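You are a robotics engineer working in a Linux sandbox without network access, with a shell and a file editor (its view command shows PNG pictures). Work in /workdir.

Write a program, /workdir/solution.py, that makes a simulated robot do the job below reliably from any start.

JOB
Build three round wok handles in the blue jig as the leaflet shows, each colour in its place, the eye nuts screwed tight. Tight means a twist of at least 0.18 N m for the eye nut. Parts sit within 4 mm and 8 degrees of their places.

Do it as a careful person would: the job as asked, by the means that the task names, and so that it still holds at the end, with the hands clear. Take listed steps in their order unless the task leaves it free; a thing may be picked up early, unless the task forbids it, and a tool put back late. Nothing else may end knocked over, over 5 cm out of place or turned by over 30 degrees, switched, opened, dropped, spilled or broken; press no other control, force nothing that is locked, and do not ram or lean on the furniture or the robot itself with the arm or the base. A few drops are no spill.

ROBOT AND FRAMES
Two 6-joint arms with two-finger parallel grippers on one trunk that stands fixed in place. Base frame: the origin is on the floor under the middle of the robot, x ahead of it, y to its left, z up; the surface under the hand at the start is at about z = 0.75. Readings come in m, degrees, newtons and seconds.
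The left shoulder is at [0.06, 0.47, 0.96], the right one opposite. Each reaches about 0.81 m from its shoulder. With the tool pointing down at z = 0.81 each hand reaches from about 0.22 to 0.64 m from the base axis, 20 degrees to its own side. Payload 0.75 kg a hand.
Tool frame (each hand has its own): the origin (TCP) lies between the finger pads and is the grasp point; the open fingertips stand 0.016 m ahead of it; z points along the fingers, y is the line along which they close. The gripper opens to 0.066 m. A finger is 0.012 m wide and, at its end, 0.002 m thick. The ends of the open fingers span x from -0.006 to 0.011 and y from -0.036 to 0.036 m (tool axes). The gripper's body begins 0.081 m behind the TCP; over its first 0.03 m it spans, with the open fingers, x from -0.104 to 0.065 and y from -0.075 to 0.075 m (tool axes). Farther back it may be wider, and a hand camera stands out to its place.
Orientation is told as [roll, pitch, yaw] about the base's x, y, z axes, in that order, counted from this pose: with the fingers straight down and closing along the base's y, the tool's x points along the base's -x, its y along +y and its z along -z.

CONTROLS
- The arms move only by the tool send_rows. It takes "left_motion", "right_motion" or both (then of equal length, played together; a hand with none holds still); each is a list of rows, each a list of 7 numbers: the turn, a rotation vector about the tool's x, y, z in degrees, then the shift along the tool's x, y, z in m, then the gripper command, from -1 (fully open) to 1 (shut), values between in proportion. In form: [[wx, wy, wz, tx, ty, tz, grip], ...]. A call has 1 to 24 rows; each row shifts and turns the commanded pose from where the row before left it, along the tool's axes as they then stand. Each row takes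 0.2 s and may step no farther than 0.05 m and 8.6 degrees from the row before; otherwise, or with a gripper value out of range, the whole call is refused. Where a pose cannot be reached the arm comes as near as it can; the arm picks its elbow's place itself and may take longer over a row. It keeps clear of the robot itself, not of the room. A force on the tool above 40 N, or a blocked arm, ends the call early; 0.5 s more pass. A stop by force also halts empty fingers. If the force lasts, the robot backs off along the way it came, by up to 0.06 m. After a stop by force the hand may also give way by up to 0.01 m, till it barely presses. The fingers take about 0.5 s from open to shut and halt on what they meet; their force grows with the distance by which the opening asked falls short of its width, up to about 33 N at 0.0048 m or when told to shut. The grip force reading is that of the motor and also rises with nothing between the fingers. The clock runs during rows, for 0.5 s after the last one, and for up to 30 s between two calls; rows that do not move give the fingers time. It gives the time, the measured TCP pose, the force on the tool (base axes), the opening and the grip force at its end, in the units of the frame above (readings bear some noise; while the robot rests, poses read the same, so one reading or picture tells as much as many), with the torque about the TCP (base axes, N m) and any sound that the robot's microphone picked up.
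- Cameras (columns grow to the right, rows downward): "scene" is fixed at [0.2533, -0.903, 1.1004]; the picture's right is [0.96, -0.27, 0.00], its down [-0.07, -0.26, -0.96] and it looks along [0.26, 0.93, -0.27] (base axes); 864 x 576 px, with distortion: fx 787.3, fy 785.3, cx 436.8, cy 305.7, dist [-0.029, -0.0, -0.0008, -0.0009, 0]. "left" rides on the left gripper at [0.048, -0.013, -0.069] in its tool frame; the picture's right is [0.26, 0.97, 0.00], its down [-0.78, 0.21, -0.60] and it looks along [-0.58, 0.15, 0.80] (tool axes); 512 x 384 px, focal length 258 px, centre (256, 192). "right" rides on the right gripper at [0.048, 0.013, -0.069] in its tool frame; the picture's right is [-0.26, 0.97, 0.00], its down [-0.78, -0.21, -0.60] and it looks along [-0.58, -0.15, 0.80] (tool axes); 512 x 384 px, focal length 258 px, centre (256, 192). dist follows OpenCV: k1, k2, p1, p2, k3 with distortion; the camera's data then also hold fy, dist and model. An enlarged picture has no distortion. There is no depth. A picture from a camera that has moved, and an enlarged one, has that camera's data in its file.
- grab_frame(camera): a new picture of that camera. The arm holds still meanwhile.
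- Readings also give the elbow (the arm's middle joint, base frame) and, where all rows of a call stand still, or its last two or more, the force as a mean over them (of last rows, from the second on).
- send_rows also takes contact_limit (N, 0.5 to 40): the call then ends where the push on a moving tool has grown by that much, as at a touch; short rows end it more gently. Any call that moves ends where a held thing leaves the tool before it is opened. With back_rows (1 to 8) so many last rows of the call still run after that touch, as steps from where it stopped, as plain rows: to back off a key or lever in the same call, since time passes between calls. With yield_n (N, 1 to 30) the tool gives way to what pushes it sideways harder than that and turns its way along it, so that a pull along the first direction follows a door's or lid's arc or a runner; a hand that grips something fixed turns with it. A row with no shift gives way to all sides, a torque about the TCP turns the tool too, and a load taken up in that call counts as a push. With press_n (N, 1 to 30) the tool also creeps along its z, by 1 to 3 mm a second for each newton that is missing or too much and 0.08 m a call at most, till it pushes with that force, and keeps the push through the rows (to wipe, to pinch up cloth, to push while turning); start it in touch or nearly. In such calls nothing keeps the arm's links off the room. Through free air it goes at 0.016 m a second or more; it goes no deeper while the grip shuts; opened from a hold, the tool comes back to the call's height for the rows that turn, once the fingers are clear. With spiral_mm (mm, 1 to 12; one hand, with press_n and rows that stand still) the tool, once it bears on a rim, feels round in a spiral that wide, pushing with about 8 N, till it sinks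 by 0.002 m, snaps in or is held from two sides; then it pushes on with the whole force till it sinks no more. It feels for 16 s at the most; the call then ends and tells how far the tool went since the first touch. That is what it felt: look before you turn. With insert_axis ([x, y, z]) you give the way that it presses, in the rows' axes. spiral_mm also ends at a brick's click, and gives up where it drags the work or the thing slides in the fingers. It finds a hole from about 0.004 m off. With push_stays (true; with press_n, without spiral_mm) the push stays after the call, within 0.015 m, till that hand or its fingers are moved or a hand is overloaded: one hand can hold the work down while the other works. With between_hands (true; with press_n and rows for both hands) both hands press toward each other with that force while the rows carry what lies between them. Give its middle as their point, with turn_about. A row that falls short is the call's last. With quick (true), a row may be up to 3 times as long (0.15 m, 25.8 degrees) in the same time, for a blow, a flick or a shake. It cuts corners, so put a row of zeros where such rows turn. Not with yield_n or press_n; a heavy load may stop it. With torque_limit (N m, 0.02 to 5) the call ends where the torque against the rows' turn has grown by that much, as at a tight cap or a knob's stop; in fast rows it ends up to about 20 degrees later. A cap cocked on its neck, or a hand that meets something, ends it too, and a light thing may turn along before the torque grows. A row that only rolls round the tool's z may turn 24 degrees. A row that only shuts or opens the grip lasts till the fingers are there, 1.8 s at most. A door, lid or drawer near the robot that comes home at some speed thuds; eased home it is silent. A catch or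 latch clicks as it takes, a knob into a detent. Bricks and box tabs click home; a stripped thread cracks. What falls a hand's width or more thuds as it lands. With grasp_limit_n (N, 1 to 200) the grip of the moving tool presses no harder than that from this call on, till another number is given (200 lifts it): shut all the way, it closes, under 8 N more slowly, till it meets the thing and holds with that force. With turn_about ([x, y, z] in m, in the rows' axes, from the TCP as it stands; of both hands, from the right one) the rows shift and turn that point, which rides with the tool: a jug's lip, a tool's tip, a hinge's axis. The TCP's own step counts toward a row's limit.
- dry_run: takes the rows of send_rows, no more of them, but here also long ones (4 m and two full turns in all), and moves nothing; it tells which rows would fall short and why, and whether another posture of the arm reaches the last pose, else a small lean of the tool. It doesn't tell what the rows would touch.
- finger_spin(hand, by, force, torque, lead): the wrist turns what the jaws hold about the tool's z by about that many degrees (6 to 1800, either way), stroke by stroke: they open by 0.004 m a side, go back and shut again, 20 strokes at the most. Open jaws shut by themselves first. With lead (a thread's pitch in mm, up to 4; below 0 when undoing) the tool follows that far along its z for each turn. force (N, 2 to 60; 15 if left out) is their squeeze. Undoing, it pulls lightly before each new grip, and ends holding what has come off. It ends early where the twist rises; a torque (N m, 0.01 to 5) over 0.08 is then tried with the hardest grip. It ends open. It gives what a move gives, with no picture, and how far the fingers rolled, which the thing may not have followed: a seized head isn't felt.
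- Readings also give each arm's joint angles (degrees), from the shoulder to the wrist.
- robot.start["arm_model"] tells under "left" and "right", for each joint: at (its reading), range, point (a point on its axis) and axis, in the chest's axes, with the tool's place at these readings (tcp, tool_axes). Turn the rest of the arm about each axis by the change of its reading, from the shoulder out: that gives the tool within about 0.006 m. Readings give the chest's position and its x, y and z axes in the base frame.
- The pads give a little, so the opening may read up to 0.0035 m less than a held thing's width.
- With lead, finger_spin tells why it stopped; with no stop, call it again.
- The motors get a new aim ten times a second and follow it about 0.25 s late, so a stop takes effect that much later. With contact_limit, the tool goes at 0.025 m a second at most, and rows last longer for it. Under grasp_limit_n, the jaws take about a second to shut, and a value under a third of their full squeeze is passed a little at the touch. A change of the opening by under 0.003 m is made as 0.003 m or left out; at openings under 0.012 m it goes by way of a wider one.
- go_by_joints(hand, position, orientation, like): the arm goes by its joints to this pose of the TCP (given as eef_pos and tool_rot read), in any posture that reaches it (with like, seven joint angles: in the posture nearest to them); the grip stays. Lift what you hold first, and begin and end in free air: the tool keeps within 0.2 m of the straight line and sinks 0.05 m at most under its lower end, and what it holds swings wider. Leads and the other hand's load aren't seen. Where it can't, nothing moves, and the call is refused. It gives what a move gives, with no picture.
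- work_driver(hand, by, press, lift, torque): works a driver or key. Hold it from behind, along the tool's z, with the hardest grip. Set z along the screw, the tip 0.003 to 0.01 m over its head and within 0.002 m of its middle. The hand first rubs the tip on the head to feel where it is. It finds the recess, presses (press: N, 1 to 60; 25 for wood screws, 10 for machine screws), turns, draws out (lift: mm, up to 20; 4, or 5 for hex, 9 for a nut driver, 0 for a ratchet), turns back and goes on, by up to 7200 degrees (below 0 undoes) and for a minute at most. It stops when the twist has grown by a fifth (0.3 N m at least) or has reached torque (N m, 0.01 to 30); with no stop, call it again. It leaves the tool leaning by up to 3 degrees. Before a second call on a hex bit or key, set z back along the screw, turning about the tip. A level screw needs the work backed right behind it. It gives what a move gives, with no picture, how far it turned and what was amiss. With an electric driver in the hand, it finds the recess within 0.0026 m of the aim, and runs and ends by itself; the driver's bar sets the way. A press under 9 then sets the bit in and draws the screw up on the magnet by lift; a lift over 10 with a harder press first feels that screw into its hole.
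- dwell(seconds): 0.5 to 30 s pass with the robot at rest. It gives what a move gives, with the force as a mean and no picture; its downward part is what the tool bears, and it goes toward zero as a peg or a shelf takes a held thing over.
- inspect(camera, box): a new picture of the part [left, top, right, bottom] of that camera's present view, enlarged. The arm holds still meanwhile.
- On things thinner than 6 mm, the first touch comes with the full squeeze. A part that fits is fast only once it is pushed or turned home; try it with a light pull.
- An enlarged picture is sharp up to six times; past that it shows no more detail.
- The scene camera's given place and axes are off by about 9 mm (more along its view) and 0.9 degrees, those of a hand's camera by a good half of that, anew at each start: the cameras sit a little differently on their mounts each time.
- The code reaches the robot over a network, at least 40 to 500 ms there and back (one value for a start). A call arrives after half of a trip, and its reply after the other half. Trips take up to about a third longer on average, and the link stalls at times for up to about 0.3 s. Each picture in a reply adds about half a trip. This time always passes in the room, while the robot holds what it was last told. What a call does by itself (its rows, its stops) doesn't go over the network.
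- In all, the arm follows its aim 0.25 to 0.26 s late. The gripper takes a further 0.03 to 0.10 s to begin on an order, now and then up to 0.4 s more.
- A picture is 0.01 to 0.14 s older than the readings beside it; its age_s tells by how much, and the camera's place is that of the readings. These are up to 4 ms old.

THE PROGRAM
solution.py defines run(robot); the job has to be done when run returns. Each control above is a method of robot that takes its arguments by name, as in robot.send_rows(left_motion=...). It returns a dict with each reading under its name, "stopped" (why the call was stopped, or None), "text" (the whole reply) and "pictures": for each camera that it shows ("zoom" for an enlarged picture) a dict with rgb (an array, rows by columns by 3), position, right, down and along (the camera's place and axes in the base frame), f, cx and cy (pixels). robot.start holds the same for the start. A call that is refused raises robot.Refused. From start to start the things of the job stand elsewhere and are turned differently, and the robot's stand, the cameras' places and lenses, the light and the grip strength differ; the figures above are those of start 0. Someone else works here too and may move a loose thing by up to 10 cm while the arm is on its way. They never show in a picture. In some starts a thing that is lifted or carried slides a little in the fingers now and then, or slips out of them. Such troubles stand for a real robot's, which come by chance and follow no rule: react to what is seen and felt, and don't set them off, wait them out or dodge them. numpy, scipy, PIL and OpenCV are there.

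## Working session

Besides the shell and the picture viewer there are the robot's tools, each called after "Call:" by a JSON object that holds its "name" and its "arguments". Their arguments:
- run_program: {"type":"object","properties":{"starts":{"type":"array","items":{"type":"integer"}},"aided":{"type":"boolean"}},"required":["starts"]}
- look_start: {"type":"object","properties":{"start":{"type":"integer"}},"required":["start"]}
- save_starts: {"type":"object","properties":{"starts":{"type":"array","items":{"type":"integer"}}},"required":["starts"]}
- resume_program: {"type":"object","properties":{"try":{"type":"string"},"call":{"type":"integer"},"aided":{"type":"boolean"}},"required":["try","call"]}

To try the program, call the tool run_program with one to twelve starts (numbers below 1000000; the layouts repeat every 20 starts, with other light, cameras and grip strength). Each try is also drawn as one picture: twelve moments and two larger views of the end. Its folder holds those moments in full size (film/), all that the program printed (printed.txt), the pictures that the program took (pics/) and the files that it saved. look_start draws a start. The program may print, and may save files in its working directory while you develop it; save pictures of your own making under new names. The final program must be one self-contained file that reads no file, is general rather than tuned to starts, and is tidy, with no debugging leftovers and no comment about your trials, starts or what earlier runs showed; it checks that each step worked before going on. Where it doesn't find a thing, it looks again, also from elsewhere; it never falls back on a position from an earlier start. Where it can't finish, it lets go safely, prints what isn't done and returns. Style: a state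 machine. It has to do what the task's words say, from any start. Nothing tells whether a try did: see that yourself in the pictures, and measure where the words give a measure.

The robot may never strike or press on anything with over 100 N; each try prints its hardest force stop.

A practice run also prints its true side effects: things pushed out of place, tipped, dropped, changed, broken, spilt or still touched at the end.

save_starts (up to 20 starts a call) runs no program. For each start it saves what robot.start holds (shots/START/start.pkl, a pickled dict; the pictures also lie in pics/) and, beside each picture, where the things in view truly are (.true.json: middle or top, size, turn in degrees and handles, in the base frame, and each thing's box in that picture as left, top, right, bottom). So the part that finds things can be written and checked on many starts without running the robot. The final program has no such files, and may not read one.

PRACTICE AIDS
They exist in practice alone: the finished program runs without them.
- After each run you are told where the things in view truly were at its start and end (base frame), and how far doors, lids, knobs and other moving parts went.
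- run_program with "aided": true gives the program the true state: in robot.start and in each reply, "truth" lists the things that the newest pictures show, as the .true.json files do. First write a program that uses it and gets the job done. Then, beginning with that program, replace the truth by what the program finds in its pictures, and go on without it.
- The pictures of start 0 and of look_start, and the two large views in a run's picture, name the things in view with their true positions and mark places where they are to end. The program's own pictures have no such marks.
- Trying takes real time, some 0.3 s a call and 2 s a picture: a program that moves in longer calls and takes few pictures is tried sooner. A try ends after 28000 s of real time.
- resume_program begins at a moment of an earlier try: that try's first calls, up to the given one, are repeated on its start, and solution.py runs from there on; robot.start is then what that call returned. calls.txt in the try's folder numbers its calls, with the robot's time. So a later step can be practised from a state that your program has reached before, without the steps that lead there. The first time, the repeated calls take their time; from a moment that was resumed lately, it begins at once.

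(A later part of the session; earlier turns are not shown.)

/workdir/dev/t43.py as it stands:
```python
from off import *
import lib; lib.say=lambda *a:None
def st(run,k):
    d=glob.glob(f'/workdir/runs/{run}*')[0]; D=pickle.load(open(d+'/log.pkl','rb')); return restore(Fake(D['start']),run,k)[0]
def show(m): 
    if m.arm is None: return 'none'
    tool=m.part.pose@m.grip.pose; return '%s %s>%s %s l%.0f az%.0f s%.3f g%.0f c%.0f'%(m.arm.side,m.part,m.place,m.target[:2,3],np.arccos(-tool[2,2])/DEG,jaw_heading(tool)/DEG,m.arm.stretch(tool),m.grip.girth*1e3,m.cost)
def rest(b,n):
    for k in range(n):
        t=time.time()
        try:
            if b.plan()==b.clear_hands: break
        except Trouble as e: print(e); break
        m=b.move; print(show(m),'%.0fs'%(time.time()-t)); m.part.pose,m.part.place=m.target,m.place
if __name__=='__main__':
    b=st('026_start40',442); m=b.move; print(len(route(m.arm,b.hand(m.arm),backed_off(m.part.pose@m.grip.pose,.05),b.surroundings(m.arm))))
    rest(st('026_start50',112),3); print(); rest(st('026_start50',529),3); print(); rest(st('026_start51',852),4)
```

```bash
cd /workdir && sed -n 1620,1986p solution.py
```

```text
            if arm.width < grip.girth + 3 * MM:
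                break
        self.in_hand, part.place = inverse(arm.pose) @ part.pose, None
        self.in_hand[1, 3] = 0
        self.check_hold()
        arm.go(moved(arm.pose, UP * self.LIFT), pace=0.02)
        self.look_in_hand()
        return self.carry

    def look_in_hand(self):
        """Makes sure of the held part and of how it sits in the fingers, and returns the picture."""
        self.check_hold()
        _, arm, part, grip, _, _ = self.move
        view = arm.look(apply(part.pose, UP * 4 * MM), 2)
        pose, support = in_fingers(view, part.kind.shape, self.in_hand)
        if support > 0.3:
            self.in_hand = pose
            self.check_hold()
        planned, now = inverse(grip.pose), self.in_hand
        if np.linalg.norm((now - planned)[:3, 3]) > 8 * MM + part.kind.shape.height / 4 or now[:3, 2] @ planned[:3, 2] < np.cos(12 * DEG):
            raise Trouble("the %s has slid in the fingers" % part)
        return view

    def holding(self, pose):
        """The tool's pose that gives the held part this pose."""
        return pose @ inverse(self.in_hand)

    def carry(self):
        _, arm, part, _, target, place = self.move
        foot = target[:3, 3] if place is None else self.entry(part.kind, place)
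        self.travel(arm, self.holding(frame(foot + UP * (self.HOVER + 10 * MM), target[:3, :3])))
        arm.settle(frame(foot + UP * self.HOVER, target[:3, :3]), 3 * MM, 4 * MM, self.in_hand)
        self.misses = 0
        return self.set_down if place is None else self.post_watcher

    def set_down(self):
        _, arm, part, grip, target, _ = self.move
        self.look_in_hand()
        arm.settle(self.holding(moved(target, UP * 8 * MM)), 3 * MM, 4 * MM)
        arm.sink(self.holding(target)[2, 3] - 2 * MM, 4 * MM)
        self.check_hold()
        part.pose = moved(target, (part.foot - target[:3, 3]) * (1, 1, 0))
        self.let_go(grip.opening)
        return self.search_nearby if part.kind is GUARDS and abs(target[2, 2]) < 0.9 else self.plan

    def let_go(self, opening):
        arm = self.move.arm
        arm.set_jaws(opening)
        self.in_hand = None
        arm.go(backed_off(arm.pose, STAND_OFF), pace=0.02)

    # ---- fitting a part

    def post_watcher(self):
        _, arm, part, _, target, place = self.move
        if self.misses > 7:
            raise Trouble("the %s does not go on" % part)
        entry, hand = self.entry(part.kind, place), Hand(arm, arm.OPENING)
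        if self.misses and part.foot[2] < (height := entry[2] + self.HOVER + self.misses // 2 * 2 * MM) - 2 * MM:
            arm.dip(part.foot[2] - height)
            self.check_hold()
        lowered = moved(arm.pose, UP * (target[2, 3] - part.foot[2]))
        sweep = [hand.skin(pose) for pose in (between(arm.pose, lowered, 0.5), lowered, backed_off(lowered, STAND_OFF))]
        posts = self.posts(self.other(arm), entry, (15 if part.kind is RODS else 28) * DEG, sweep)
        if len(posts) < 1 + (part.kind is RODS):
            raise Trouble("there is no place to watch the %s from" % part)
        if part.kind is RODS or self.misses // 2 % 2 and len(posts) > 1:
            pairs = combinations(posts, 2)
        else:
            pairs = product([Post(0, arm, arm.pose)], posts)
        self.eyes = self.crossed_posts(pairs, entry, self.misses // (2 if part.kind is RODS else 4))
        self.looks = 0
        return self.align

    def measure(self):
        """The held part's pose, as two crossed views show it against its entry. None if that is unclear."""
        _, arm, part, _, _, place = self.move
        shape, entry = part.kind.shape, self.entry(part.kind, place)
        if part.kind is RODS:
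            mark, spins = (MOUTH, frame(entry, self.jig[:3, :3])), (0, 7, -7, 16, -16, 27, -27, 39, -39)
        else:
            mark, spins = (CROWN if part.kind is NUTS else TIP, frame(entry)), (0,)
        own_view = self.look_in_hand()
        guess, sideways, readings, supports = arm.pose @ self.in_hand, [], [], []
        self.eyes.reverse()
        for post in self.eyes:
            view = own_view if post.arm is arm else self.watch(post, entry + UP * 12 * MM)
            held, held_support = spun_sighting(view, shape, guess, 2 * MM if post.arm is arm else 7 * MM, spins)
            view.leave_out(apply(held, shape.skin))
            found, mark_support = sighting(view, *mark, 6 * MM, 1 * DEG, 1 * DEG)
            sideways.append(unit(np.cross(UP, entry - view.camera[:3, 3]))[:2])
            readings.append([sideways[-1] @ (held - found)[:2, 3], sideways[-1] @ (held - found)[:2, 2],
                             wrapped(yaw_of(held) - yaw_of(guess) - yaw_of(found) + yaw_of(mark[1]), np.pi / 2)])
            supports += [held_support, mark_support]
        (shift, tilt, _), spins = np.linalg.solve(sideways, readings).T, np.array(readings)[:, 2]
        spin = (spins[0] + wrapped(spins[1] - spins[0], np.pi / 2) / 2) * (part.kind is RODS)
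        if min(supports) < 0.25:
            return None
        self.in_hand = self.in_hand @ upright((0, 0, 0), spin)
        return frame((*entry[:2] + shift, guess[2, 3]), turn((-tilt[1], tilt[0], 0)) @ turn(UP * (yaw_of(guess) + spin)))

    def align(self):
        """Measures the held part and brings it to where a dip of the shoulder lands it on its entry."""
        _, arm, part, _, _, place = self.move
        seen = self.measure()
        self.looks += 1
        if seen is None or self.looks > 5:
            self.misses += 2
            return self.post_watcher
        entry, load = self.entry(part.kind, place), inverse(arm.pose) @ seen
        self.bias = (arm.pose @ self.in_hand - seen)[:3, 3]
        yaw = yaw_of(seen) - wrapped(yaw_of(seen) - yaw_of(self.jig), np.pi / 2) * (part.kind is RODS)
        if not arm.can_take(upright(entry + UP * self.HOVER, yaw) @ inverse(load), 6 * DEG):
            raise Trouble("the hand cannot line the %s up" % part)
        for attempt in range(12):
            now = arm.pose @ load
            gap = now[2, 3] - entry[2]
            landing = (arm.chain(arm.dipped(gap) + arm.offsets) @ load)[:3, 3]
            askew = np.linalg.norm(difference(now, upright(entry, yaw))[3:])
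            if level_distance(landing, entry) < part.kind.leeway * (1 + attempt / 20) and askew < 2.2 * DEG and 2 * MM < gap < 22 * MM:
                return self.insert if alike(seen, now, 8 * MM, 4 * DEG) else self.align
            slant = (arm.chain(arm.dipped(self.HOVER) + arm.offsets) @ load - now)[:3, 3]
            arm.go(upright(entry - slant, yaw) @ inverse(load))
            self.check_hold()
        return self.align

    def insert(self):
        _, arm, part, grip, target, place = self.move
        entry = self.entry(part.kind, place)
        entered = arm.sink(self.holding(frame(entry, part.pose[:3, :3]))[2, 3] - 9 * MM)
        self.check_hold()
        if part.kind is NUTS:
            watcher = next(post for post in self.eyes[::-1] if post.arm is not arm)
            entered = 1.5 * MM < self.nut_depth(self.watch(watcher, entry), part.pose) < 6 * MM
        if not entered:
            self.misses += 1
            return self.post_watcher
        if part.kind is NUTS:
            return self.start_thread
        depth = descent(arm, Hand(arm, grip.opening), arm.pose, self.obstacles(part), part.foot[2] - target[2, 3] - 2 * MM, 2 * MM)
        if depth:
            arm.go(moved(arm.pose, -UP * depth), pace=0.008)
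        part.pose, part.place = upright(target[:3, 3], yaw_of(self.jig)), place
        self.let_go(grip.opening)
        return self.verify

    def views_of_seat(self):
        """Pictures of the move's place by the other hand, from one side after another."""
        watcher, point = self.other(self.move.arm), self.move.part.middle
        if level_distance(watcher.pose[:3, 3], point) < 0.3 and self.move.part.kind is not NUTS:
            yield self.watch(Post(0, watcher, watcher.pose), point)
        for post in self.posts(watcher, point, 28 * DEG)[:3]:
            yield self.watch(post, point)

    def verify(self):
        """Looks whether the part has come down on its seat."""
        part = self.move.part
        for view in self.views_of_seat():
            pose, support = sighting(view, part.kind.shape, part.pose, 6 * MM, 1 * DEG)
            if support > 0.42 and abs(pose - part.pose)[2, 3] < 3.5 * MM:
                print("The %s is at place %d." % (part, part.place + 1))
                return self.plan
        self.lose_track(part, "is not on its seat")

    # ---- screwing a nut down

    def nut_depth(self, view, guess):
        """How far a view from the side shows the nut to be down over the rod's tip; zero if it is not on it."""
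        entry = self.entry(NUTS, self.move.place)
        nut, nut_support = spun_sighting(view, NUT, guess, 7 * MM, [0, 12, -12] + list(range(30, 160, 20)))
        view.leave_out(apply(nut, NUT.skin))
        crown, crown_support = sighting(view, CROWN, frame(entry), 6 * MM, 1 * DEG)
        sight = unit(entry - view.camera[:3, 3])
        sideways = unit(np.cross(UP, sight))
        aside, depth = np.array([sideways, np.cross(sight, sideways) / np.hypot(*sight[:2])]) @ (crown - nut)[:3, 3]
        return depth * (abs(aside) < 2 * MM and min(nut_support, crown_support) > 0.3)

    def start_thread(self):
        _, arm, part, _, _, place = self.move
        self.park(self.other(arm))
        arm.relax()
        part.place, self.in_hand = place, None
        return self.screw

    def nut_foot(self):
        """Where the strokes so far should have brought the nut's foot."""
        return self.entry(NUTS, self.move.place) - UP * min(3.5 * MM + self.PITCH * self.turned / (2 * np.pi), 9 * MM)

    def round_ring(self, axes=None):
        """The tool's pose that has the top of the nut's ring between the pads: with these axes, or at the start of a stroke."""
        axes = (self.move.target @ self.move.grip.pose)[:3, :3] if axes is None else axes
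        return frame(self.nut_foot() + self.bias + UP * (NUT.eye_height + NUT.ring - 1.5 * MM), axes)

    def find_ring(self):
        """Looks at the nut between the open jaws, and tells by how much its ring is turned from where it was thought to be."""
        _, arm, part, _, _, _ = self.move
        self.strokes += 1
        if self.strokes > self.MOST_STROKES:
            raise Trouble("the %s does not get tight" % part)
        arm.settle(self.round_ring(), 2 * MM, 2.5 * MM)
        guess = upright(self.nut_foot() + self.bias, part.yaw)
        view = arm.look(apply(guess, UP * 15 * MM), 2)
        pose, support = spun_sighting(view, NUT, guess, 5 * MM, range(0, 180, 15))
        if support < 0.3:
            raise Trouble("the %s is not between the fingers" % part)
        part.pose = upright(self.nut_foot(), yaw_of(pose))
        return abs(wrapped(part.yaw - yaw_of(guess), np.pi))

    def line_up(self):
        arm = self.move.arm
        if abs(phase := roll_into_plane(arm.pose, self.move.part.yaw)) > 15 * DEG:
            arm.roll(phase)
        return self.screw

    def screw(self):
        """Drives the nut on by one stroke. The fingers barely hold its ring, so that a leaning hand does not drag it.

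        A stroke goes to the end of a half turn. After one that met resistance, a short one tries whether the nut is down."""
        _, arm, part, _, _, _ = self.move
        arm.set_jaws(self.SLOT)
        start, trying = arm.rolled(self.round_ring()), self.resisted
        stopped = arm.roll(self.SHORT_STROKE if trying else np.pi - start, torque_limit=0.12)
        end, driven_to, twist = arm.rolled(self.round_ring()), jaw_heading(arm.pose) + 5 * DEG, arm.twist()
        self.turned += end - start
        arm.set_jaws(self.ROUND_RING)
        arm.roll(-end)
        if self.find_ring() < self.STALL and trying:
            return self.face_ring
        overdue = self.turned > self.THREAD and not trying
        self.resisted = bool(stopped) or twist > 0.22 or abs(wrapped(part.yaw - driven_to, np.pi)) > self.STALL or overdue
        return self.line_up

    def face_ring(self):
        """Leans the hand as nearly in the ring's plane as it can, where a hard grip is true, and takes the ring."""
        _, arm, part, _, _, _ = self.move
        hand, obstacles, options = Hand(arm, self.ROUND_RING), self.obstacles(part), [(np.inf, arm.pose)]
        most = np.arccos(-self.round_ring()[2, 2]) + 9 * DEG
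        for swing, lean in product(np.arange(-60, 61, 10) * DEG, np.arange(4 * DEG, most, 4 * DEG)):
            pose = self.round_ring(hand_axes(arm.bearing(part.foot) + swing, lean))
            pose = pose @ upright((0, 0, 0), wrapped(roll_into_plane(pose, part.yaw), np.pi))
            askew = abs((pose @ upright((0, 0, 0), 10 * DEG))[2, 1])
            options.append((0.3 * strain(arm, hand, [pose], obstacles) + (askew / (6 * DEG)) ** 2 + lean, pose))
        goal = min(options, key=lambda option: option[0])[1]
        arm.go(goal, pace=0.02)
        arm.settle(goal, 1.5 * MM, 2 * MM)
        arm.shut()
        return self.tighten

    def tighten(self):
        """Turns the nut on in small steps till the twist is there. It counts only while the grip is still true to the ring."""
        _, arm, part, _, target, _ = self.move
        for step in range(10):
            arm.roll(4 * DEG)
            if arm.twist() > self.TIGHT:
                break
        self.twisted = step < 4
        if self.twisted:
            part.pose = upright(target[:3, 3], jaw_heading(arm.pose))
            return self.leave_nut
        arm.set_jaws(self.ROUND_RING)
        arm.go(self.round_ring(), pace=0.02)
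        return self.face_ring if self.find_ring() < self.STALL else self.line_up

    def leave_nut(self):
        self.let_go(self.ROUND_RING)
        self.move.arm.unwind()
        return self.verify_nut

    def verify_nut(self):
        """Looks from the side whether the nut is on its rod, and whether it is all the way down."""
        _, _, part, _, _, place = self.move
        deepest = 0
        for view in self.views_of_seat():
            deepest = max(deepest, self.nut_depth(view, part.pose))
            if self.twisted and deepest > 7.5 * MM:
                print("The %s at place %d is tight." % (part, place + 1))
                self.tight.add(place)
                return self.plan
            if not self.twisted and deepest > 1.5 * MM:
                break
        if deepest < 1.5 * MM:
            self.lose_track(part, "is not on its rod")
        return self.return_to_nut if self.strokes < self.MOST_STROKES else self.plan

    def return_to_nut(self):
        arm, self.resisted, self.twisted = self.move.arm, False, False
        self.park(self.other(arm))
        self.travel(arm, backed_off(self.round_ring(), STAND_OFF))
        arm.go(self.round_ring(), pace=0.02)
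        self.find_ring()
        return self.line_up

    # ---- troubles and the end

    def recover(self):
        """Chooses the way on after a trouble."""
        _, arm, part, _, target, place = self.move
        if self.jig is None:
            return self.study_fingers
        if part is None:
            return self.search_everywhere
        if arm is None:
            return self.search_nearby
        if self.in_hand is not None:
            return self.put_aside
        if place is not None and part.place is None and level_distance(part.foot, target[:3, 3]) < 0.025:
            part.pose, part.place = upright(target[:3, 3], yaw_of(self.jig)), place
        if part.place is not None and part.kind is NUTS:
            return self.leave_nut
        arm.set_jaws(arm.width + 12 * MM)
        self.park(arm)
        return self.search_nearby if part.place is None else self.verify

    def put_aside(self):
        """Chooses where to stand the held part as it now sits in the fingers, so that it can be taken anew."""
        _, arm, part, grip, _, _ = self.move
        self.park(self.other(arm))
        grip = grip._replace(pose=inverse(self.in_hand))
        move = self.put_down(arm, part, grip, self.standing_room)
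        if move.cost == np.inf:
            move = self.put_down(arm, part, grip, self.lying_room)
        if move.cost == np.inf:
            raise Trouble("there is no way to put the %s down" % part)
        self.move = move
        return self.carry

    def search_nearby(self):
        part, spot = self.move.part, np.r_[self.move.part.middle[:2], TABLE]
        part.pose, part.place, self.move, self.views = None, None, NO_MOVE, []
        for arm in (self.other(self.nearest(spot)), self.nearest(spot)):
            self.park(self.other(arm))
            for swing, ahead in ((-35, 0.05), (0, -0.06), (35, 0.05)):
                self.glance(arm, spot + heading(arm.bearing(spot)) * ahead, swing * DEG, -10 * DEG, 0.3)
        self.find_missing(self.tiles(spot, 0.15))
        return self.plan

    def search_everywhere(self):
        """Looks over the whole bench; from the second time on, all loose parts are told apart anew."""
        self.searches, self.move, self.views = self.searches + 1, NO_MOVE, []
        if self.searches > self.MOST_SEARCHES:
            return self.clear_hands
        self.look_around()
        for part in self.parts:
            if self.searches > 1 and part.place is None:
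                part.pose = None
        return self.take_stock

    def clear_hands(self):
        """Lowers a part that is still held till it rests on something, opens the jaws and takes both hands away."""
        _, arm, part, _, _, _ = self.move
        if self.in_hand is not None:
            arm.sink(arm.pose[2, 3] + TABLE - apply(arm.pose @ self.in_hand, part.kind.shape.skin)[:, 2].min(), 4 * MM)
        if arm is not None:
            self.let_go(arm.width + 12 * MM)
        for arm in self.arms:
            self.park(arm)
        return self.report

    def report(self):
        undone = ["%s at place %d" % (kind.name, place + 1) for kind in LEAFLET for place in range(3)
                  if not self.seated(kind, place) or kind is NUTS and place not in self.tight]
        print("Not done: %s." % ", ".join(undone) if undone else "The three handles are built.")
        return None


def run(robot):
    Builder(robot).work()
```

```bash
cd /workdir && wc -l runs/047_start209/calls.txt && sed -n '395,480p' runs/047_start209/calls.txt | cut -c1-260; ls runs/047_start209/pics | grep png | awk -F_ '$1>400' | head -150 | tr '\n' ' '
```

```text
827 runs/047_start209/calls.txt
395 899.0 s send_rows
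396 900.6 s send_rows
397 901.6 s send_rows
398 902.5 s send_rows
399 903.6 s send_rows
400 903.7 s inspect
401 904.7 s send_rows
402 905.5 s send_rows
403 906.3 s send_rows
404 907.1 s send_rows
405 907.9 s send_rows
406 908.7 s send_rows
407 909.5 s send_rows
408 910.3 s send_rows
409 911.1 s send_rows
410 911.9 s send_rows
411 912.7 s send_rows
412 914.1 s send_rows
413 915.7 s send_rows
414 919.9 s send_rows
415 925.4 s send_rows
416 925.5 s grab_frame
417 929.2 s send_rows
418 929.2 s grab_frame
419 934.6 s send_rows
420 936.0 s send_rows
421 939.4 s send_rows
422 939.5 s grab_frame
423 943.0 s send_rows
424 943.0 s grab_frame
425 946.7 s send_rows
426 946.8 s grab_frame
427 957.6 s send_rows
428 959.2 s send_rows
429 962.5 s send_rows
430 963.3 s send_rows
431 964.5 s send_rows
432 964.5 s inspect
433 965.5 s send_rows
434 966.3 s send_rows
435 967.1 s send_rows
436 968.0 s send_rows
437 968.7 s send_rows
438 969.5 s send_rows
439 970.3 s send_rows
440 971.1 s send_rows
441 971.9 s send_rows
442 972.7 s send_rows
443 973.5 s send_rows
444 974.9 s send_rows
445 976.7 s send_rows
446 981.1 s send_rows
447 986.6 s send_rows
448 986.7 s grab_frame
449 990.4 s send_rows
450 990.5 s grab_frame
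451 995.6 s send_rows
452 997.0 s send_rows
453 1000.5 s send_rows
454 1000.6 s grab_frame
455 1004.3 s send_rows
456 1004.4 s grab_frame
457 1008.1 s send_rows
458 1008.1 s grab_frame
459 1019.1 s send_rows
460 1020.6 s send_rows
461 1021.7 s send_rows
462 1022.5 s send_rows
463 1023.6 s send_rows
464 1023.7 s inspect
465 1024.8 s send_rows
466 1025.5 s send_rows
467 1026.3 s send_rows
468 1027.2 s send_rows
469 1027.9 s send_rows
470 1028.7 s send_rows
471 1029.5 s send_rows
472 1030.3 s send_rows
473 1031.1 s send_rows
474 1031.9 s send_rows
475 1032.7 s send_rows
476 1034.3 s send_rows
477 1035.9 s send_rows
478 1040.2 s send_rows
479 1045.7 s send_rows
480 1045.7 s grab_frame
405_zoom.png 415_zoom.png 431_left.png 433_left.png 438_right.png 440_right.png 442_right.png 448_zoom.png 464_left.png 467_left.png 471_right.png 473_right.png 475_right.png 481_zoom.png 498_left.png 500_left.png 504_right.png 506_right.png 508_right.png 514_zoom.png 531_left.png 533_left.png 537_right.png 539_right.png 541_right.png 547_zoom.png 564_left.png 566_left.png 570_right.png 572_right.png 574_right.png 580_zoom.png 597_left.png 599_left.png 603_right.png 605_right.png 607_right.png 613_zoom.png 630_left.png 632_left.png 636_right.png 638_right.png 640_right.png 646_zoom.png 663_left.png 665_left.png 669_right.png 671_right.png 673_right.png 678_zoom.png 695_left.png 697_left.png 701_right.png 703_right.png 705_right.png 710_zoom.png 726_left.png 728_left.png 733_right.png 735_right.png 737_right.png 743_zoom.png 759_left.png 761_left.png 765_right.png 767_right.png 769_right.png 776_zoom.png 792_left.png 794_left.png 798_right.png 800_right.png 802_right.png 807_zoom.png 824_left.png 826_left.png 830_right.png 832_right.png 834_right.png 840_zoom.png 856_left.png 858_left.png 862_right.png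 864_right.png 867_right.png 872_zoom.png 
```

```bash
cd /workdir && sed -n 459,798p solution.py; ls dev src
```

```text
class Trouble(Exception):
    """A step did not work out."""


class Arm:
    """One arm with its hand's camera. Poses are true ones: the readings, corrected by the calibration."""
    JOINTS = [0, 1, 3, 4, 5, 6]
    LEAD = np.array([0.06, 0.95, 0.18, 0.08, 0.08, 0.08]) * DEG
    LEAST_PLAY = np.array([6, 2, 6, 6, 6, 6]) * DEG
    WEIGHTS = np.array([1, 1, 1, 0.2, 0.2, 0.2])
    OPENING, EASY_STRETCH, FULL_STRETCH, TRUNK_RADIUS, WRIST = 0.066, 0.568, 0.596, 0.19, (0, 0, -0.2)

    def __init__(self, robot, side):
        self.robot, self.side = robot, side
        model, chest = robot.start["arm_model"][side], np.array(robot.start["chest position"])
        self.rest = np.radians(model["at"])[self.JOINTS]
        self.limits = np.radians(model["range"])[self.JOINTS]
        self.axes = unit(np.array(model["axis"])[self.JOINTS])
        self.pivots = np.array(model["point"])[self.JOINTS] + chest
        self.rest_pose = frame_from_columns(np.array(model["tcp"]) + chest, model["tool_axes"])
        self.shoulder = self.pivots[1]
        self.told_mount = inverse(self.rest_pose) @ self.told_camera(robot.start["pictures"][side])
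        self.mount, self.offsets = self.told_mount, np.zeros(6)
        picture = robot.start["pictures"][side]
        self.focal, self.centre, self.size = picture["f"], (picture["cx"], picture["cy"]), np.shape(picture["rgb"])[1::-1]
        self.lead, self.grip = np.zeros(6), -1.0
        self.note(robot.start)

    @staticmethod
    def told_camera(picture):
        return frame_from_columns(picture["position"], [picture["right"], picture["down"], picture["along"]])

    def chain(self, joints, with_slopes=False):
        """The tool's pose at these joint angles and, if asked for, how it moves with each of them."""
        pose, axes, pivots = np.eye(4), [], []
        for axis, pivot, angle in zip(self.axes, self.pivots, joints - self.rest):
            axes.append(pose[:3, :3] @ axis)
            pivots.append(apply(pose, pivot))
            swing = turn(axis * angle)
            pose = pose @ frame(pivot - swing @ pivot, swing)
        pose = pose @ self.rest_pose
        if not with_slopes:
            return pose
        return pose, np.vstack([np.cross(axes, pose[:3, 3] - np.array(pivots)).T, np.transpose(axes)])

    def solve(self, goal, joints, rounds=25, damping=1e-6):
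        for _ in range(rounds):
            pose, slopes = self.chain(joints, True)
            slopes = slopes * self.WEIGHTS[:, None]
            step = np.linalg.solve(slopes.T @ slopes + damping * np.eye(6), slopes.T @ (difference(pose, goal) * self.WEIGHTS))
            joints = joints + step * min(1, 0.3 / max(abs(step).max(), 1e-9))
            if abs(step).max() < 1e-5:
                break
        return joints

    def note(self, reply):
        told = frame(reply[self.side + "_eef_pos"],
                     Rotation.from_euler("xyz", reply[self.side + "_tool_rot"], degrees=True).as_matrix() @ FINGERS_DOWN)
        self.joints = self.solve(told, np.radians(reply[self.side + "_joint angles"])[self.JOINTS], 1, 0.015)
        self.width = reply[self.side + "_gripper_width"]
        self.reply = reply

    @property
    def pose(self):
        return self.chain(self.joints + self.offsets)

    def camera(self, joints):
        return self.chain(joints + self.offsets) @ self.mount

    def bearing(self, point):
        return np.arctan2(point[1] - self.shoulder[1], point[0] - self.shoulder[0])

    def stretch(self, pose):
        """Distance from the shoulder to the wrist when the tool has this pose."""
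        return np.linalg.norm(apply(pose, self.WRIST) - self.shoulder)

    def posture(self, pose):
        """Joint angles for a pose, with the elbow up and the wrist bent down."""
        swing = wrapped(self.bearing(pose[:3, 3]) - self.bearing(self.rest_pose[:3, 3])) * self.axes[0][2]
        return self.solve(pose, np.array([self.rest[0] + swing, 0.5, 1.2, 0, 1.0, 0]), 40)

    def can_take(self, pose, bend=14 * DEG, stretch=FULL_STRETCH):
        if self.stretch(pose) > stretch or np.hypot(*apply(pose, self.WRIST)[:2]) < self.TRUNK_RADIUS:
            return False
        joints = self.posture(pose)
        play = np.minimum(joints - self.offsets - self.limits[:, 0], self.limits[:, 1] + self.offsets - joints)
        return (abs(difference(self.chain(joints), pose)).max() < 1e-3 and joints[4] > bend and abs(joints[3]) < 80 * DEG
                and (play > self.LEAST_PLAY).all())

    def can_pass(self, poses):
        """Whether the arm can go through these closely spaced poses without straightening its wrist or winding it up."""
        joints = self.joints + self.offsets
        least_bend = min(4 * DEG, joints[4] - DEG)
        for pose in poses:
            joints = self.solve(pose, joints, 4)
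            if joints[4] < least_bend or (joints < self.limits[:, 0] - 0.1).any() or (joints > self.limits[:, 1] + 0.1).any():
                return False
        return True

    def rows(self, start, end):
        count = steps_needed(start, end, 0.048, 8.3 * DEG)
        poses = [between(start, end, k / count) for k in range(count + 1)]
        steps = [inverse(a) @ b for a, b in zip(poses, poses[1:])]
        return [[*np.degrees(turn_vector(s[:3, :3])).tolist(), *s[:3, 3].tolist(), self.grip] for s in steps]

    def send(self, rows, **options):
        for first in range(0, len(rows), 24):
            self.note(self.robot.send_rows(**{self.side + "_motion": rows[first:first + 24]}, **options))
            if self.reply["stopped"]:
                break
        return self.reply["stopped"]

    def follow(self, path, **options):
        """Plays a list of joint angles, and tells why it was stopped, if it was.

        Friction lets a joint follow only when its command leads it. So a lead is added in the
        direction of travel, and taken off at the end lest the joint creep on."""
        at, lead, commands = self.joints, self.lead, [self.joints + self.lead]
        for joints in path:
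            moving = abs(joints - at) > 0.08 * self.LEAD
            at, lead = np.where(moving, joints, at), np.where(moving, np.sign(joints - at) * self.LEAD, lead)
            commands.append(at + lead)
        poses = [self.chain(joints) for joints in commands + [at + lead, at]]
        stopped = self.send([row for a, b in zip(poses, poses[1:]) for row in self.rows(a, b)], **options)
        self.lead = lead if stopped else np.zeros(6)
        return stopped

    def go(self, *goals, pace=0.04, **options):
        """Moves in straight lines through the goals, easing in and out, by at most so many m a row."""
        path, pose, joints = [], self.pose, self.joints + self.offsets
        for goal in goals:
            count = steps_needed(pose, goal, pace / 1.5, 5 * DEG) + 2
            for share in np.arange(1, count + 1) / count:
                joints = self.solve(between(pose, goal, share ** 2 * (3 - 2 * share)), joints)
                path.append(joints - self.offsets)
            pose = goal
        return self.follow(path, **options)

    def dipped(self, depth):
        """The joint angles with the tool that much lower by a turn of the shoulder alone."""
        slopes = self.chain(self.joints + self.offsets, True)[1]
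        return self.joints - np.eye(6)[1] * depth / slopes[2, 1]

    def dip(self, depth, **options):
        """Lowers the tool by the shoulder alone: the other joints stay stuck, so it does not wander."""
        count = int(abs(depth) / (1.5 * MM)) + 2
        return self.follow([self.dipped(depth * (k + 1) / count) for k in range(count)], **options)

    def sink(self, height, push=12 * MM):
        """Dips to that height and tells whether it got there before the command led by so much."""
        excess = 0
        while (wanted := self.pose[2, 3] - height) > 1.5 * MM:
            if excess > push:
                self.lead = self.dipped(excess) - self.joints
                return False
            self.dip(wanted)
            excess += max(self.pose[2, 3] - height, 0)
        return True

    def settle(self, goal, across, along, load=np.eye(4), tries=5):
        """Corrects the place of the tool, or of its load, till it is that near the goal, level and in height."""
        for attempt in range(tries):
            miss = difference(self.pose @ load, goal)
            if np.hypot(*miss[:2]) < across and abs(miss[2]) < along and (attempt or abs(miss[3:]).max() < DEG):
                break
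            self.go(goal @ inverse(load))

    def roll(self, angle, **options):
        """Turns the tool about its own axis by the last joint alone."""
        count = int(abs(angle) / (22 * DEG)) + 1
        return self.send([[0, 0, angle / DEG / count, 0, 0, 0, self.grip]] * count, **options)

    def rolled(self, pose):
        """How far the tool is turned about its own axis from that pose: from a quarter turn back to three forward."""
        return wrapped(yaw_of(inverse(pose) @ self.pose) - np.pi / 2) + np.pi / 2

    def twist(self):
        """The torque that the tool exerts about its own axis."""
        return -self.pose[:3, 2] @ self.reply[self.side + "_moment"]

    def unwind(self):
        self.follow([self.joints * (1, 1, 1, 1, 1, 0)])

    def relax(self):
        """Takes the command back to where the arm is, so that it no longer pushes."""
        self.follow([])

    def shut(self):
        self.grip = 1.0
        self.send([[0, 0, 0, 0, 0, 0, self.grip]] * 3)

    def set_jaws(self, width, **options):
        grip, self.grip = self.grip, float(np.clip(1 - 2 * width / self.OPENING, -1, 1))
        if grip != self.grip:
            self.send([[0, 0, 0, 0, 0, 0, self.grip]] * 2, **options)

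    def look(self, point=None, zoom=1):
        """A picture of this hand's camera, enlarged around a point if one is given."""
        if point is None:
            picture = self.robot.grab_frame(camera=self.side)["pictures"][self.side]
        else:
            ahead = apply(inverse(self.camera(self.joints)), point)
            half = np.divide(self.size, 2 * zoom)
            middle = np.clip(self.focal * ahead[:2] / ahead[2] + self.centre, half, self.size - half)
            picture = self.robot.inspect(camera=self.side, box=np.r_[middle - half, middle + half].round(1).tolist())["pictures"]["zoom"]
        joints = self.solve(self.told_camera(picture) @ inverse(self.told_mount), self.joints, 2, 1e-4)
        view = View(picture, self, joints, self.width)
        view.leave_out_fingers(self.chain(joints + self.offsets), self.width)
        return view

    def viewing(self, point, axes, distance, above_centre=0.0):
        """The tool's pose, with these axes, from which the camera sees the point that far away."""
        sight = axes @ self.mount[:3, :3] @ (0, -np.sin(above_centre), np.cos(above_centre))
        return frame(point - sight * distance - axes @ self.mount[:3, 3], axes)


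# ---------------------------------------------------------------- calibration

MOUNT_DOUBT = np.array([5 * MM] * 3 + [0.4 * DEG] * 3)
OFFSET_DOUBT = np.array([1.5, 1.5, 1.5, 3, 3, 3]) * DEG


def find_mount(arm, views):
    """Sets where the camera truly sits on the hand from its pictures of the fingers, and tells whether that worked."""
    def model(values):
        return [Sight(view, Fingers(view.width), inverse(arm.told_mount @ nudge(values))) for view in views]

    for view in views:
        view.free[:] = 1
    starts = [np.r_[np.array([u, v, 0]) * 5 * MM, 0, 0, 0] for u in (0, -1, 1) for v in (0, -1, 1)]
    best = max((fit_edges(model, MOUNT_DOUBT, start, (14, 10, 8, 6, 4, 3, 2, 1.5, 1, 1)) for start in starts),
               key=lambda fit: np.nanmean(fit.support))
    arm.mount = arm.told_mount @ nudge(best.values)
    return np.nanmean(best.support) > 0.6


def jig_in_view(view, guess):
    """The jig's pose in the camera's frame and its support, starting from a rough pose in the base frame."""
    margin, tries = 52, []
    votes = cv2.resize(np.float32(2.0 * view.blue() - view.free), None, fx=0.5, fy=0.5, interpolation=cv2.INTER_AREA)
    for roll in np.arange(-9, 10, 3) * DEG:
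        pose = inverse(view.camera) @ guess
        pose = frame(pose[:3, 3], turn(unit(pose[:3, 3]) * roll) @ pose[:3, :3])
        hull = cv2.convexHull(((view.project(apply(pose, JIG.hull())) + margin) / 2).round().astype(np.int32))
        canvas = cv2.fillConvexPoly(np.zeros(np.add(votes.shape, margin), np.float32), hull, 1.0)
        _, overlap, _, spot = cv2.minMaxLoc(cv2.matchTemplate(canvas, votes, cv2.TM_CCORR))
        shift = (margin - 2 * np.array(spot)) * pose[2, 3] / view.focal
        tries.append((overlap, moved(pose, (*shift, 0))))
    rough, best = max(tries, key=lambda entry: entry[0])[1], (None, 0)
    for slide in np.array([0, -10, 10, -20, 20]) * MM:
        fit = fit_edges(lambda values: [Sight(view, JIG, rough @ nudge(values))], [10 * MM] * 3 + [3 * DEG] * 3,
                        np.eye(6)[1] * slide, (8, 6, 5, 4, 3, 2, 1.5, 1, 1))
        if fit.support[0] > best[1]:
            best = rough @ nudge(fit.values), fit.support[0]
        if best[1] > 0.8:
            break
    return best


def find_jig(views):
    """A rough pose of the jig, its y axis toward the yellow dot, or None."""
    found = []
    for view in views:
        _, labels, stats, _ = cv2.connectedComponentsWithStats(cv2.morphologyEx(view.blue(), cv2.MORPH_CLOSE, np.ones((5, 5))))
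        for label in np.flatnonzero(stats[1:, cv2.CC_STAT_AREA] > 1500) + 1:
            points = view.on_level(np.argwhere(labels == label)[::5, ::-1], TABLE + JIG.height / 2)[:, :2]
            variances, directions = np.linalg.eigh(np.cov(points.T))
            if abs(np.sqrt(3 * variances[1]) - JIG.half_y) > 0.025 or variances[0] > 0.03 ** 2:
                continue
            for along in (directions[:, 1], -directions[:, 1]):
                guess = frame((*points.mean(0), TABLE), turn(UP * np.arctan2(-along[0], along[1])))
                pose, support = jig_in_view(view, guess)
                if support > 0.6:
                    pose = view.camera @ pose
                    red, _, blue = view.colour_at(apply(pose, circle(2 * MM, JIG.dot, MM)[0]))
                    if red > 1.3 * blue:
                        found.append((support, frame((*pose[:2, 3], TABLE), turn(UP * np.arctan2(-pose[0, 1], pose[1, 1])))))
    return max(found, key=lambda entry: entry[0])[1] if found else None


def calibrate(arms, views, rough_jig):
    """Sets each arm's joint offsets from its views of the jig, and returns the jig's pose."""
    def adopt(values):
        for k, arm in enumerate(arms):
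            arm.offsets = values[4 + 6 * k:][:6]
        for view in views:
            view.camera = view.arm.camera(view.joints)
        return moved(rough_jig, values[:3]) @ frame(axes=turn(UP * values[3]))

    def misses(scaled):
        jig = adopt(scaled * doubt)
        gaps = [view.pixels(apply(jig, points)) - pixels for view, points, pixels in sighted]
        return np.r_[np.vstack(gaps).ravel() / 2, scaled]

    doubt = np.r_[0.03, 0.03, 0.3 * MM, 5 * DEG, np.tile(OFFSET_DOUBT, len(arms))]
    values = np.zeros(len(doubt))
    for _ in range(2):
        jig, sighted = adopt(values), []
        for view in views:
            if view.shows(view.pixels(apply(jig, JIG.hull()))).sum() >= 4:
                pose, support = jig_in_view(view, jig)
                if support > 0.65:
                    sighted.append((view, *contour(Sight(view, JIG, pose), 20)[:2]))
        if min(sum(entry[0].arm is arm for entry in sighted) for arm in arms) < 3:
            return None
        values = least_squares(misses, values / doubt, loss="soft_l1", max_nfev=20).x * doubt
    return adopt(values)


# ---------------------------------------------------------------- the parts, and the room between them

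# seat: height of the foot in a finished handle; tips: height of the fingertips in a grip; reach: how far the
# fingertips pass the axis; opening: of the jaws before a grip; girth: what they hold; leeway: of the aim at the
# entry; leans: of the hand (from, best, to, at need); plain: the least support that makes a sighting plain; colours: by
# place in the jig, from the yellow dot on; repose: how it lies when it has fallen over.
Kind = namedtuple("Kind", "name shape seat tips reach opening girth leeway leans plain colours repose")
# slope: of the axis; height: of the foot's middle; waist: where along the axis it is taken; girth: what the jaws
# hold there; reversible: whether its two ends are alike.
Repose = namedtuple("Repose", "slope height waist girth reversible")
# pose: of the tool, in the part's frame.
Grip = namedtuple("Grip", "pose opening girth")


def part_kind(name, shape, sizes, leans, plain, colours, repose):
    repose = Repose(repose[0] * DEG, *np.array(repose[1:]) * MM, shape in (LONG, BAND))
    return Kind(name, shape, *np.array(sizes) * MM, np.array(leans) * DEG, plain, colours, repose)


RODS = part_kind("socket rod", ROD, (0, 88, 8, 24, 6, 0.8), (14, 24, 46, 54), 0.47, ("steel",) * 3, (-3.7, 13.2, 58, 6))
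GUARDS = part_kind("flame guard", GUARD, (35, 4.5, 3, 43, 31.4, 1), (10, 22, 46, 54), 0.48, ("steel",) * 3, (-90, 12, 1.1, 40))
LONGS = part_kind("long grip", LONG, (47, 26, 7, 45, 31.4, 1), (10, 22, 54, 66), 0.42, ("beech", "green", "black"), (0, 15.7, 33, 31.4))
BANDS = part_kind("grip band", BAND, (109, 2.5, 3, 43, 31.4, 1), (10, 22, 46, 54), 0.46, ("red", "white", "yellow"), (0, 15.7, 9, 31.4))
ENDS = part_kind("grip end", END, (121, 4.5, 5, 45, 31.4, 1), (10, 22, 46, 54), 0.38, ("green", "black", "beech"), (-2, 16, 14, 31.4))
NUTS = part_kind("eye nut", NUT, (151, 18.5, 6.4, 30, 5, 0.8), (8, 10, 28, 28), 0.37, ("chrome",) * 3, (-14, 11.3, 25.5, 29))
LEAFLET = [RODS, GUARDS, LONGS, BANDS, ENDS, NUTS]
RACK_FLOOR, STAND_OFF = 4 * MM, 50 * MM
# The room, counted from the jig, that belongs to the job on its right.
NEXT_WORKPLACE = np.array(list(product(np.arange(-0.08, 0.19, 0.015), np.arange(-0.65, -0.49, 0.015), (0.015, 0.035))))


dev:
appr.pkl
appr2.pkl
arm0.py
ba0.py
ba1.py
base.py
cal0.pkl
cal1.pkl
cal1.py
cal2.py
cal3.pkl
drops.py
ends.py
fing.py
geo0.py
inhand.pkl
jigs.pkl
jigs.py
kin0.py
lib.py
log4.pkl
meta4.pkl
nuts.py
off.py
state1.pkl
state3.pkl
stock0.pkl
stock10.pkl
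stock12.pkl
stock13.pkl
stock2.pkl
stock4.pkl
stock5.pkl
stock6.pkl
stock8.pkl
stock9.pkl
t1.py
t10.py
t11.py
t12.py
t13.py
t14.py
t15.py
t16.py
t17.py
t18.py
t19.py
t2.py
t20.py
t21.py
t22.py
t22b.py
t23.py
t24.py
t25.py
t26.py
t27.py
t28.py
t29.py
t3.py
t30.py
t31.py
t32.py
t33.py
t34.py
t35.py
t36.py
t37.py
t38.py
t39.py
t4.py
t40.py
t41.py
t42.py
t43.py
t44.py
t45.py
t46.py
t47.py
t48.py
t49.py
t5.py
t50.py
t51.py
t52.py
t53.py
t54.py
t55.py
t56.py
t6.py
t60.py
t61.py
t62.py
t63.py
t64.py
t65.py
t7.py
t8.py
t9.py
unused.py
vis0.py

src:
a_geo.py
b_shapes.py
c_view.py
d_arm.py
dbg.py
e_calib.py
f_room.py
g_find.py
h_bench.py
i_job.py
x1.py
x10.py
x11.py
x12.py
x13.py
x14.py
x15.py
x16.py
x17.py
x2.py
x3.py
x4.py
x5.py
x6.py
x7.py
x8.py
x9.py
xl.py
```

```bash
cd /workdir && cat final.sh build.sh; cat dev/t65.py | head -60; cat runs/047_start209/pics/448_zoom.json; ls runs/047_start209/pics | grep png | awk -F_ '$1>340 && $1<450' | tr '\n' ' '; python3 - <<'E'
from PIL import Image,ImageDraw
import glob,os
d='/workdir/runs/047_start209/'
fs=[d+'pics/%s.png'%n for n in ('415_zoom','448_zoom','481_zoom','514_zoom','442_right','872_zoom')]
fl=sorted(glob.glob(d+'film/*')); print(fl)
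im=Image.new('RGB',(1536,768+400))
for i,f in enumerate(fs):
    a=Image.open(f).resize((512,384)); im.paste(a,(i%3*512,i//3*384)); ImageDraw.Draw(im).text((i%3*512+3,i//3*384+3),os.path.basename(f),fill='red')
for k,f in enumerate(fl[8:11]):
    a=Image.open(f); w,h=a.size; im.paste(a.crop((w*.25,h*.5,w*.25+h*.5*1.28,h)).resize((512,400)),(k*512,768))
im.save('/workdir/v/a.png')
E
```

```text
#!/bin/bash
cd /workdir; cat src/[a-j]_*.py | grep -vE '^\s*(say|note)\(' > solution.py; python3 -c "import solution"; grep -nE '\b(say|note|tr)\(' solution.py | grep -v 'self.note\|def note'; wc solution.py
#!/bin/bash
# usage: build.sh experiment.py
cd /workdir; cat src/[a-j]_*.py src/dbg.py ${1:+src/xl.py src/$1} > solution.py; cat src/[a-j]_*.py src/dbg.py src/xl.py > dev/lib.py; python3 -c "import solution"
from t43 import *
np.set_printoptions(precision=3,suppress=True,linewidth=200)
for arg in sys.argv[1:]:
  run,k0=arg.split(':'); k0=int(k0); S=pickle.load(open(glob.glob(f'/workdir/runs/{run}*')[0]+'/states.pkl','rb')); ks=sorted(S); k1=ks[ks.index(k0)+1]
  b0=st(run,k0); spot=np.r_[b0.move.part.middle[:2],TABLE]; b=st(run,k1); log,arms,d=load(run)
  b.views=[mk(l,b.arms) for l in log if l['kind']=='pic' and k0<l['n']<=k1]; tiles=b.tiles(spot,.15); prop=tiles[level_distance(tiles[:,None],b.obstacles()).min(1)<TILE]
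  for kind in LEAFLET[1:]:
    out=[]
    for f,tl in ((standing_stances,tiles),(lying_stances,tiles),(leaning_stances,prop)):
      best=(0,None)
      for guess in likely_poses(b.views,kind.shape,f(kind),tl):
        if all(level_distance(o.middle,middle_of(kind.shape,guess))>.018 for o in b.parts if o.pose is not None) and (near:=best_views(b.views,guess[:3,3],5)):
          pose,s=examine(near,kind.shape,guess)
          if all(level_distance(o.middle,middle_of(kind.shape,pose))>.02 for o in b.parts if o.pose is not None):
            m=max(s-.1*np.median([colour_mismatch(v,Part(kind,c),pose) for v in near])**2 for c in set(kind.colours))
            if m>best[0]: best=(m,middle_of(kind.shape,pose)[:2])
      out.append('%.2f %s'%best)
    print(arg,kind.name,kind.plain,' | '.join(out),flush=True)
{"position": [0.1849, -0.1771, 0.8397], "right": [0.2935, 0.9478, 0.1242], "down": [0.1279, -0.1677, 0.9775], "along": [0.9474, -0.2709, -0.1704], "f": 516.8, "cx": 287.6, "cy": 384.0, "age_s": 0.049}343_zoom.png 349_zoom.png 353_zoom.png 356_zoom.png 366_zoom.png 369_zoom.png 375_zoom.png 382_right.png 384_right.png 386_right.png 390_zoom.png 400_zoom.png 405_zoom.png 415_zoom.png 431_left.png 433_left.png 438_right.png 440_right.png 442_right.png 448_zoom.png ['/workdir/runs/047_start209/film/00_0s.png', '/workdir/runs/047_start209/film/01_34s.png', '/workdir/runs/047_start209/film/02_94s.png', '/workdir/runs/047_start209/film/03_172s.png', '/workdir/runs/047_start209/film/04_249s.png', '/workdir/runs/047_start209/film/05_387s.png', '/workdir/runs/047_start209/film/06_570s.png', '/workdir/runs/047_start209/film/07_881s.png', '/workdir/runs/047_start209/film/08_1034s.png', '/workdir/runs/047_start209/film/09_1208s.png', '/workdir/runs/047_start209/film/10_1493s.png', '/workdir/runs/047_start209/film/11_1690s.png']
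```

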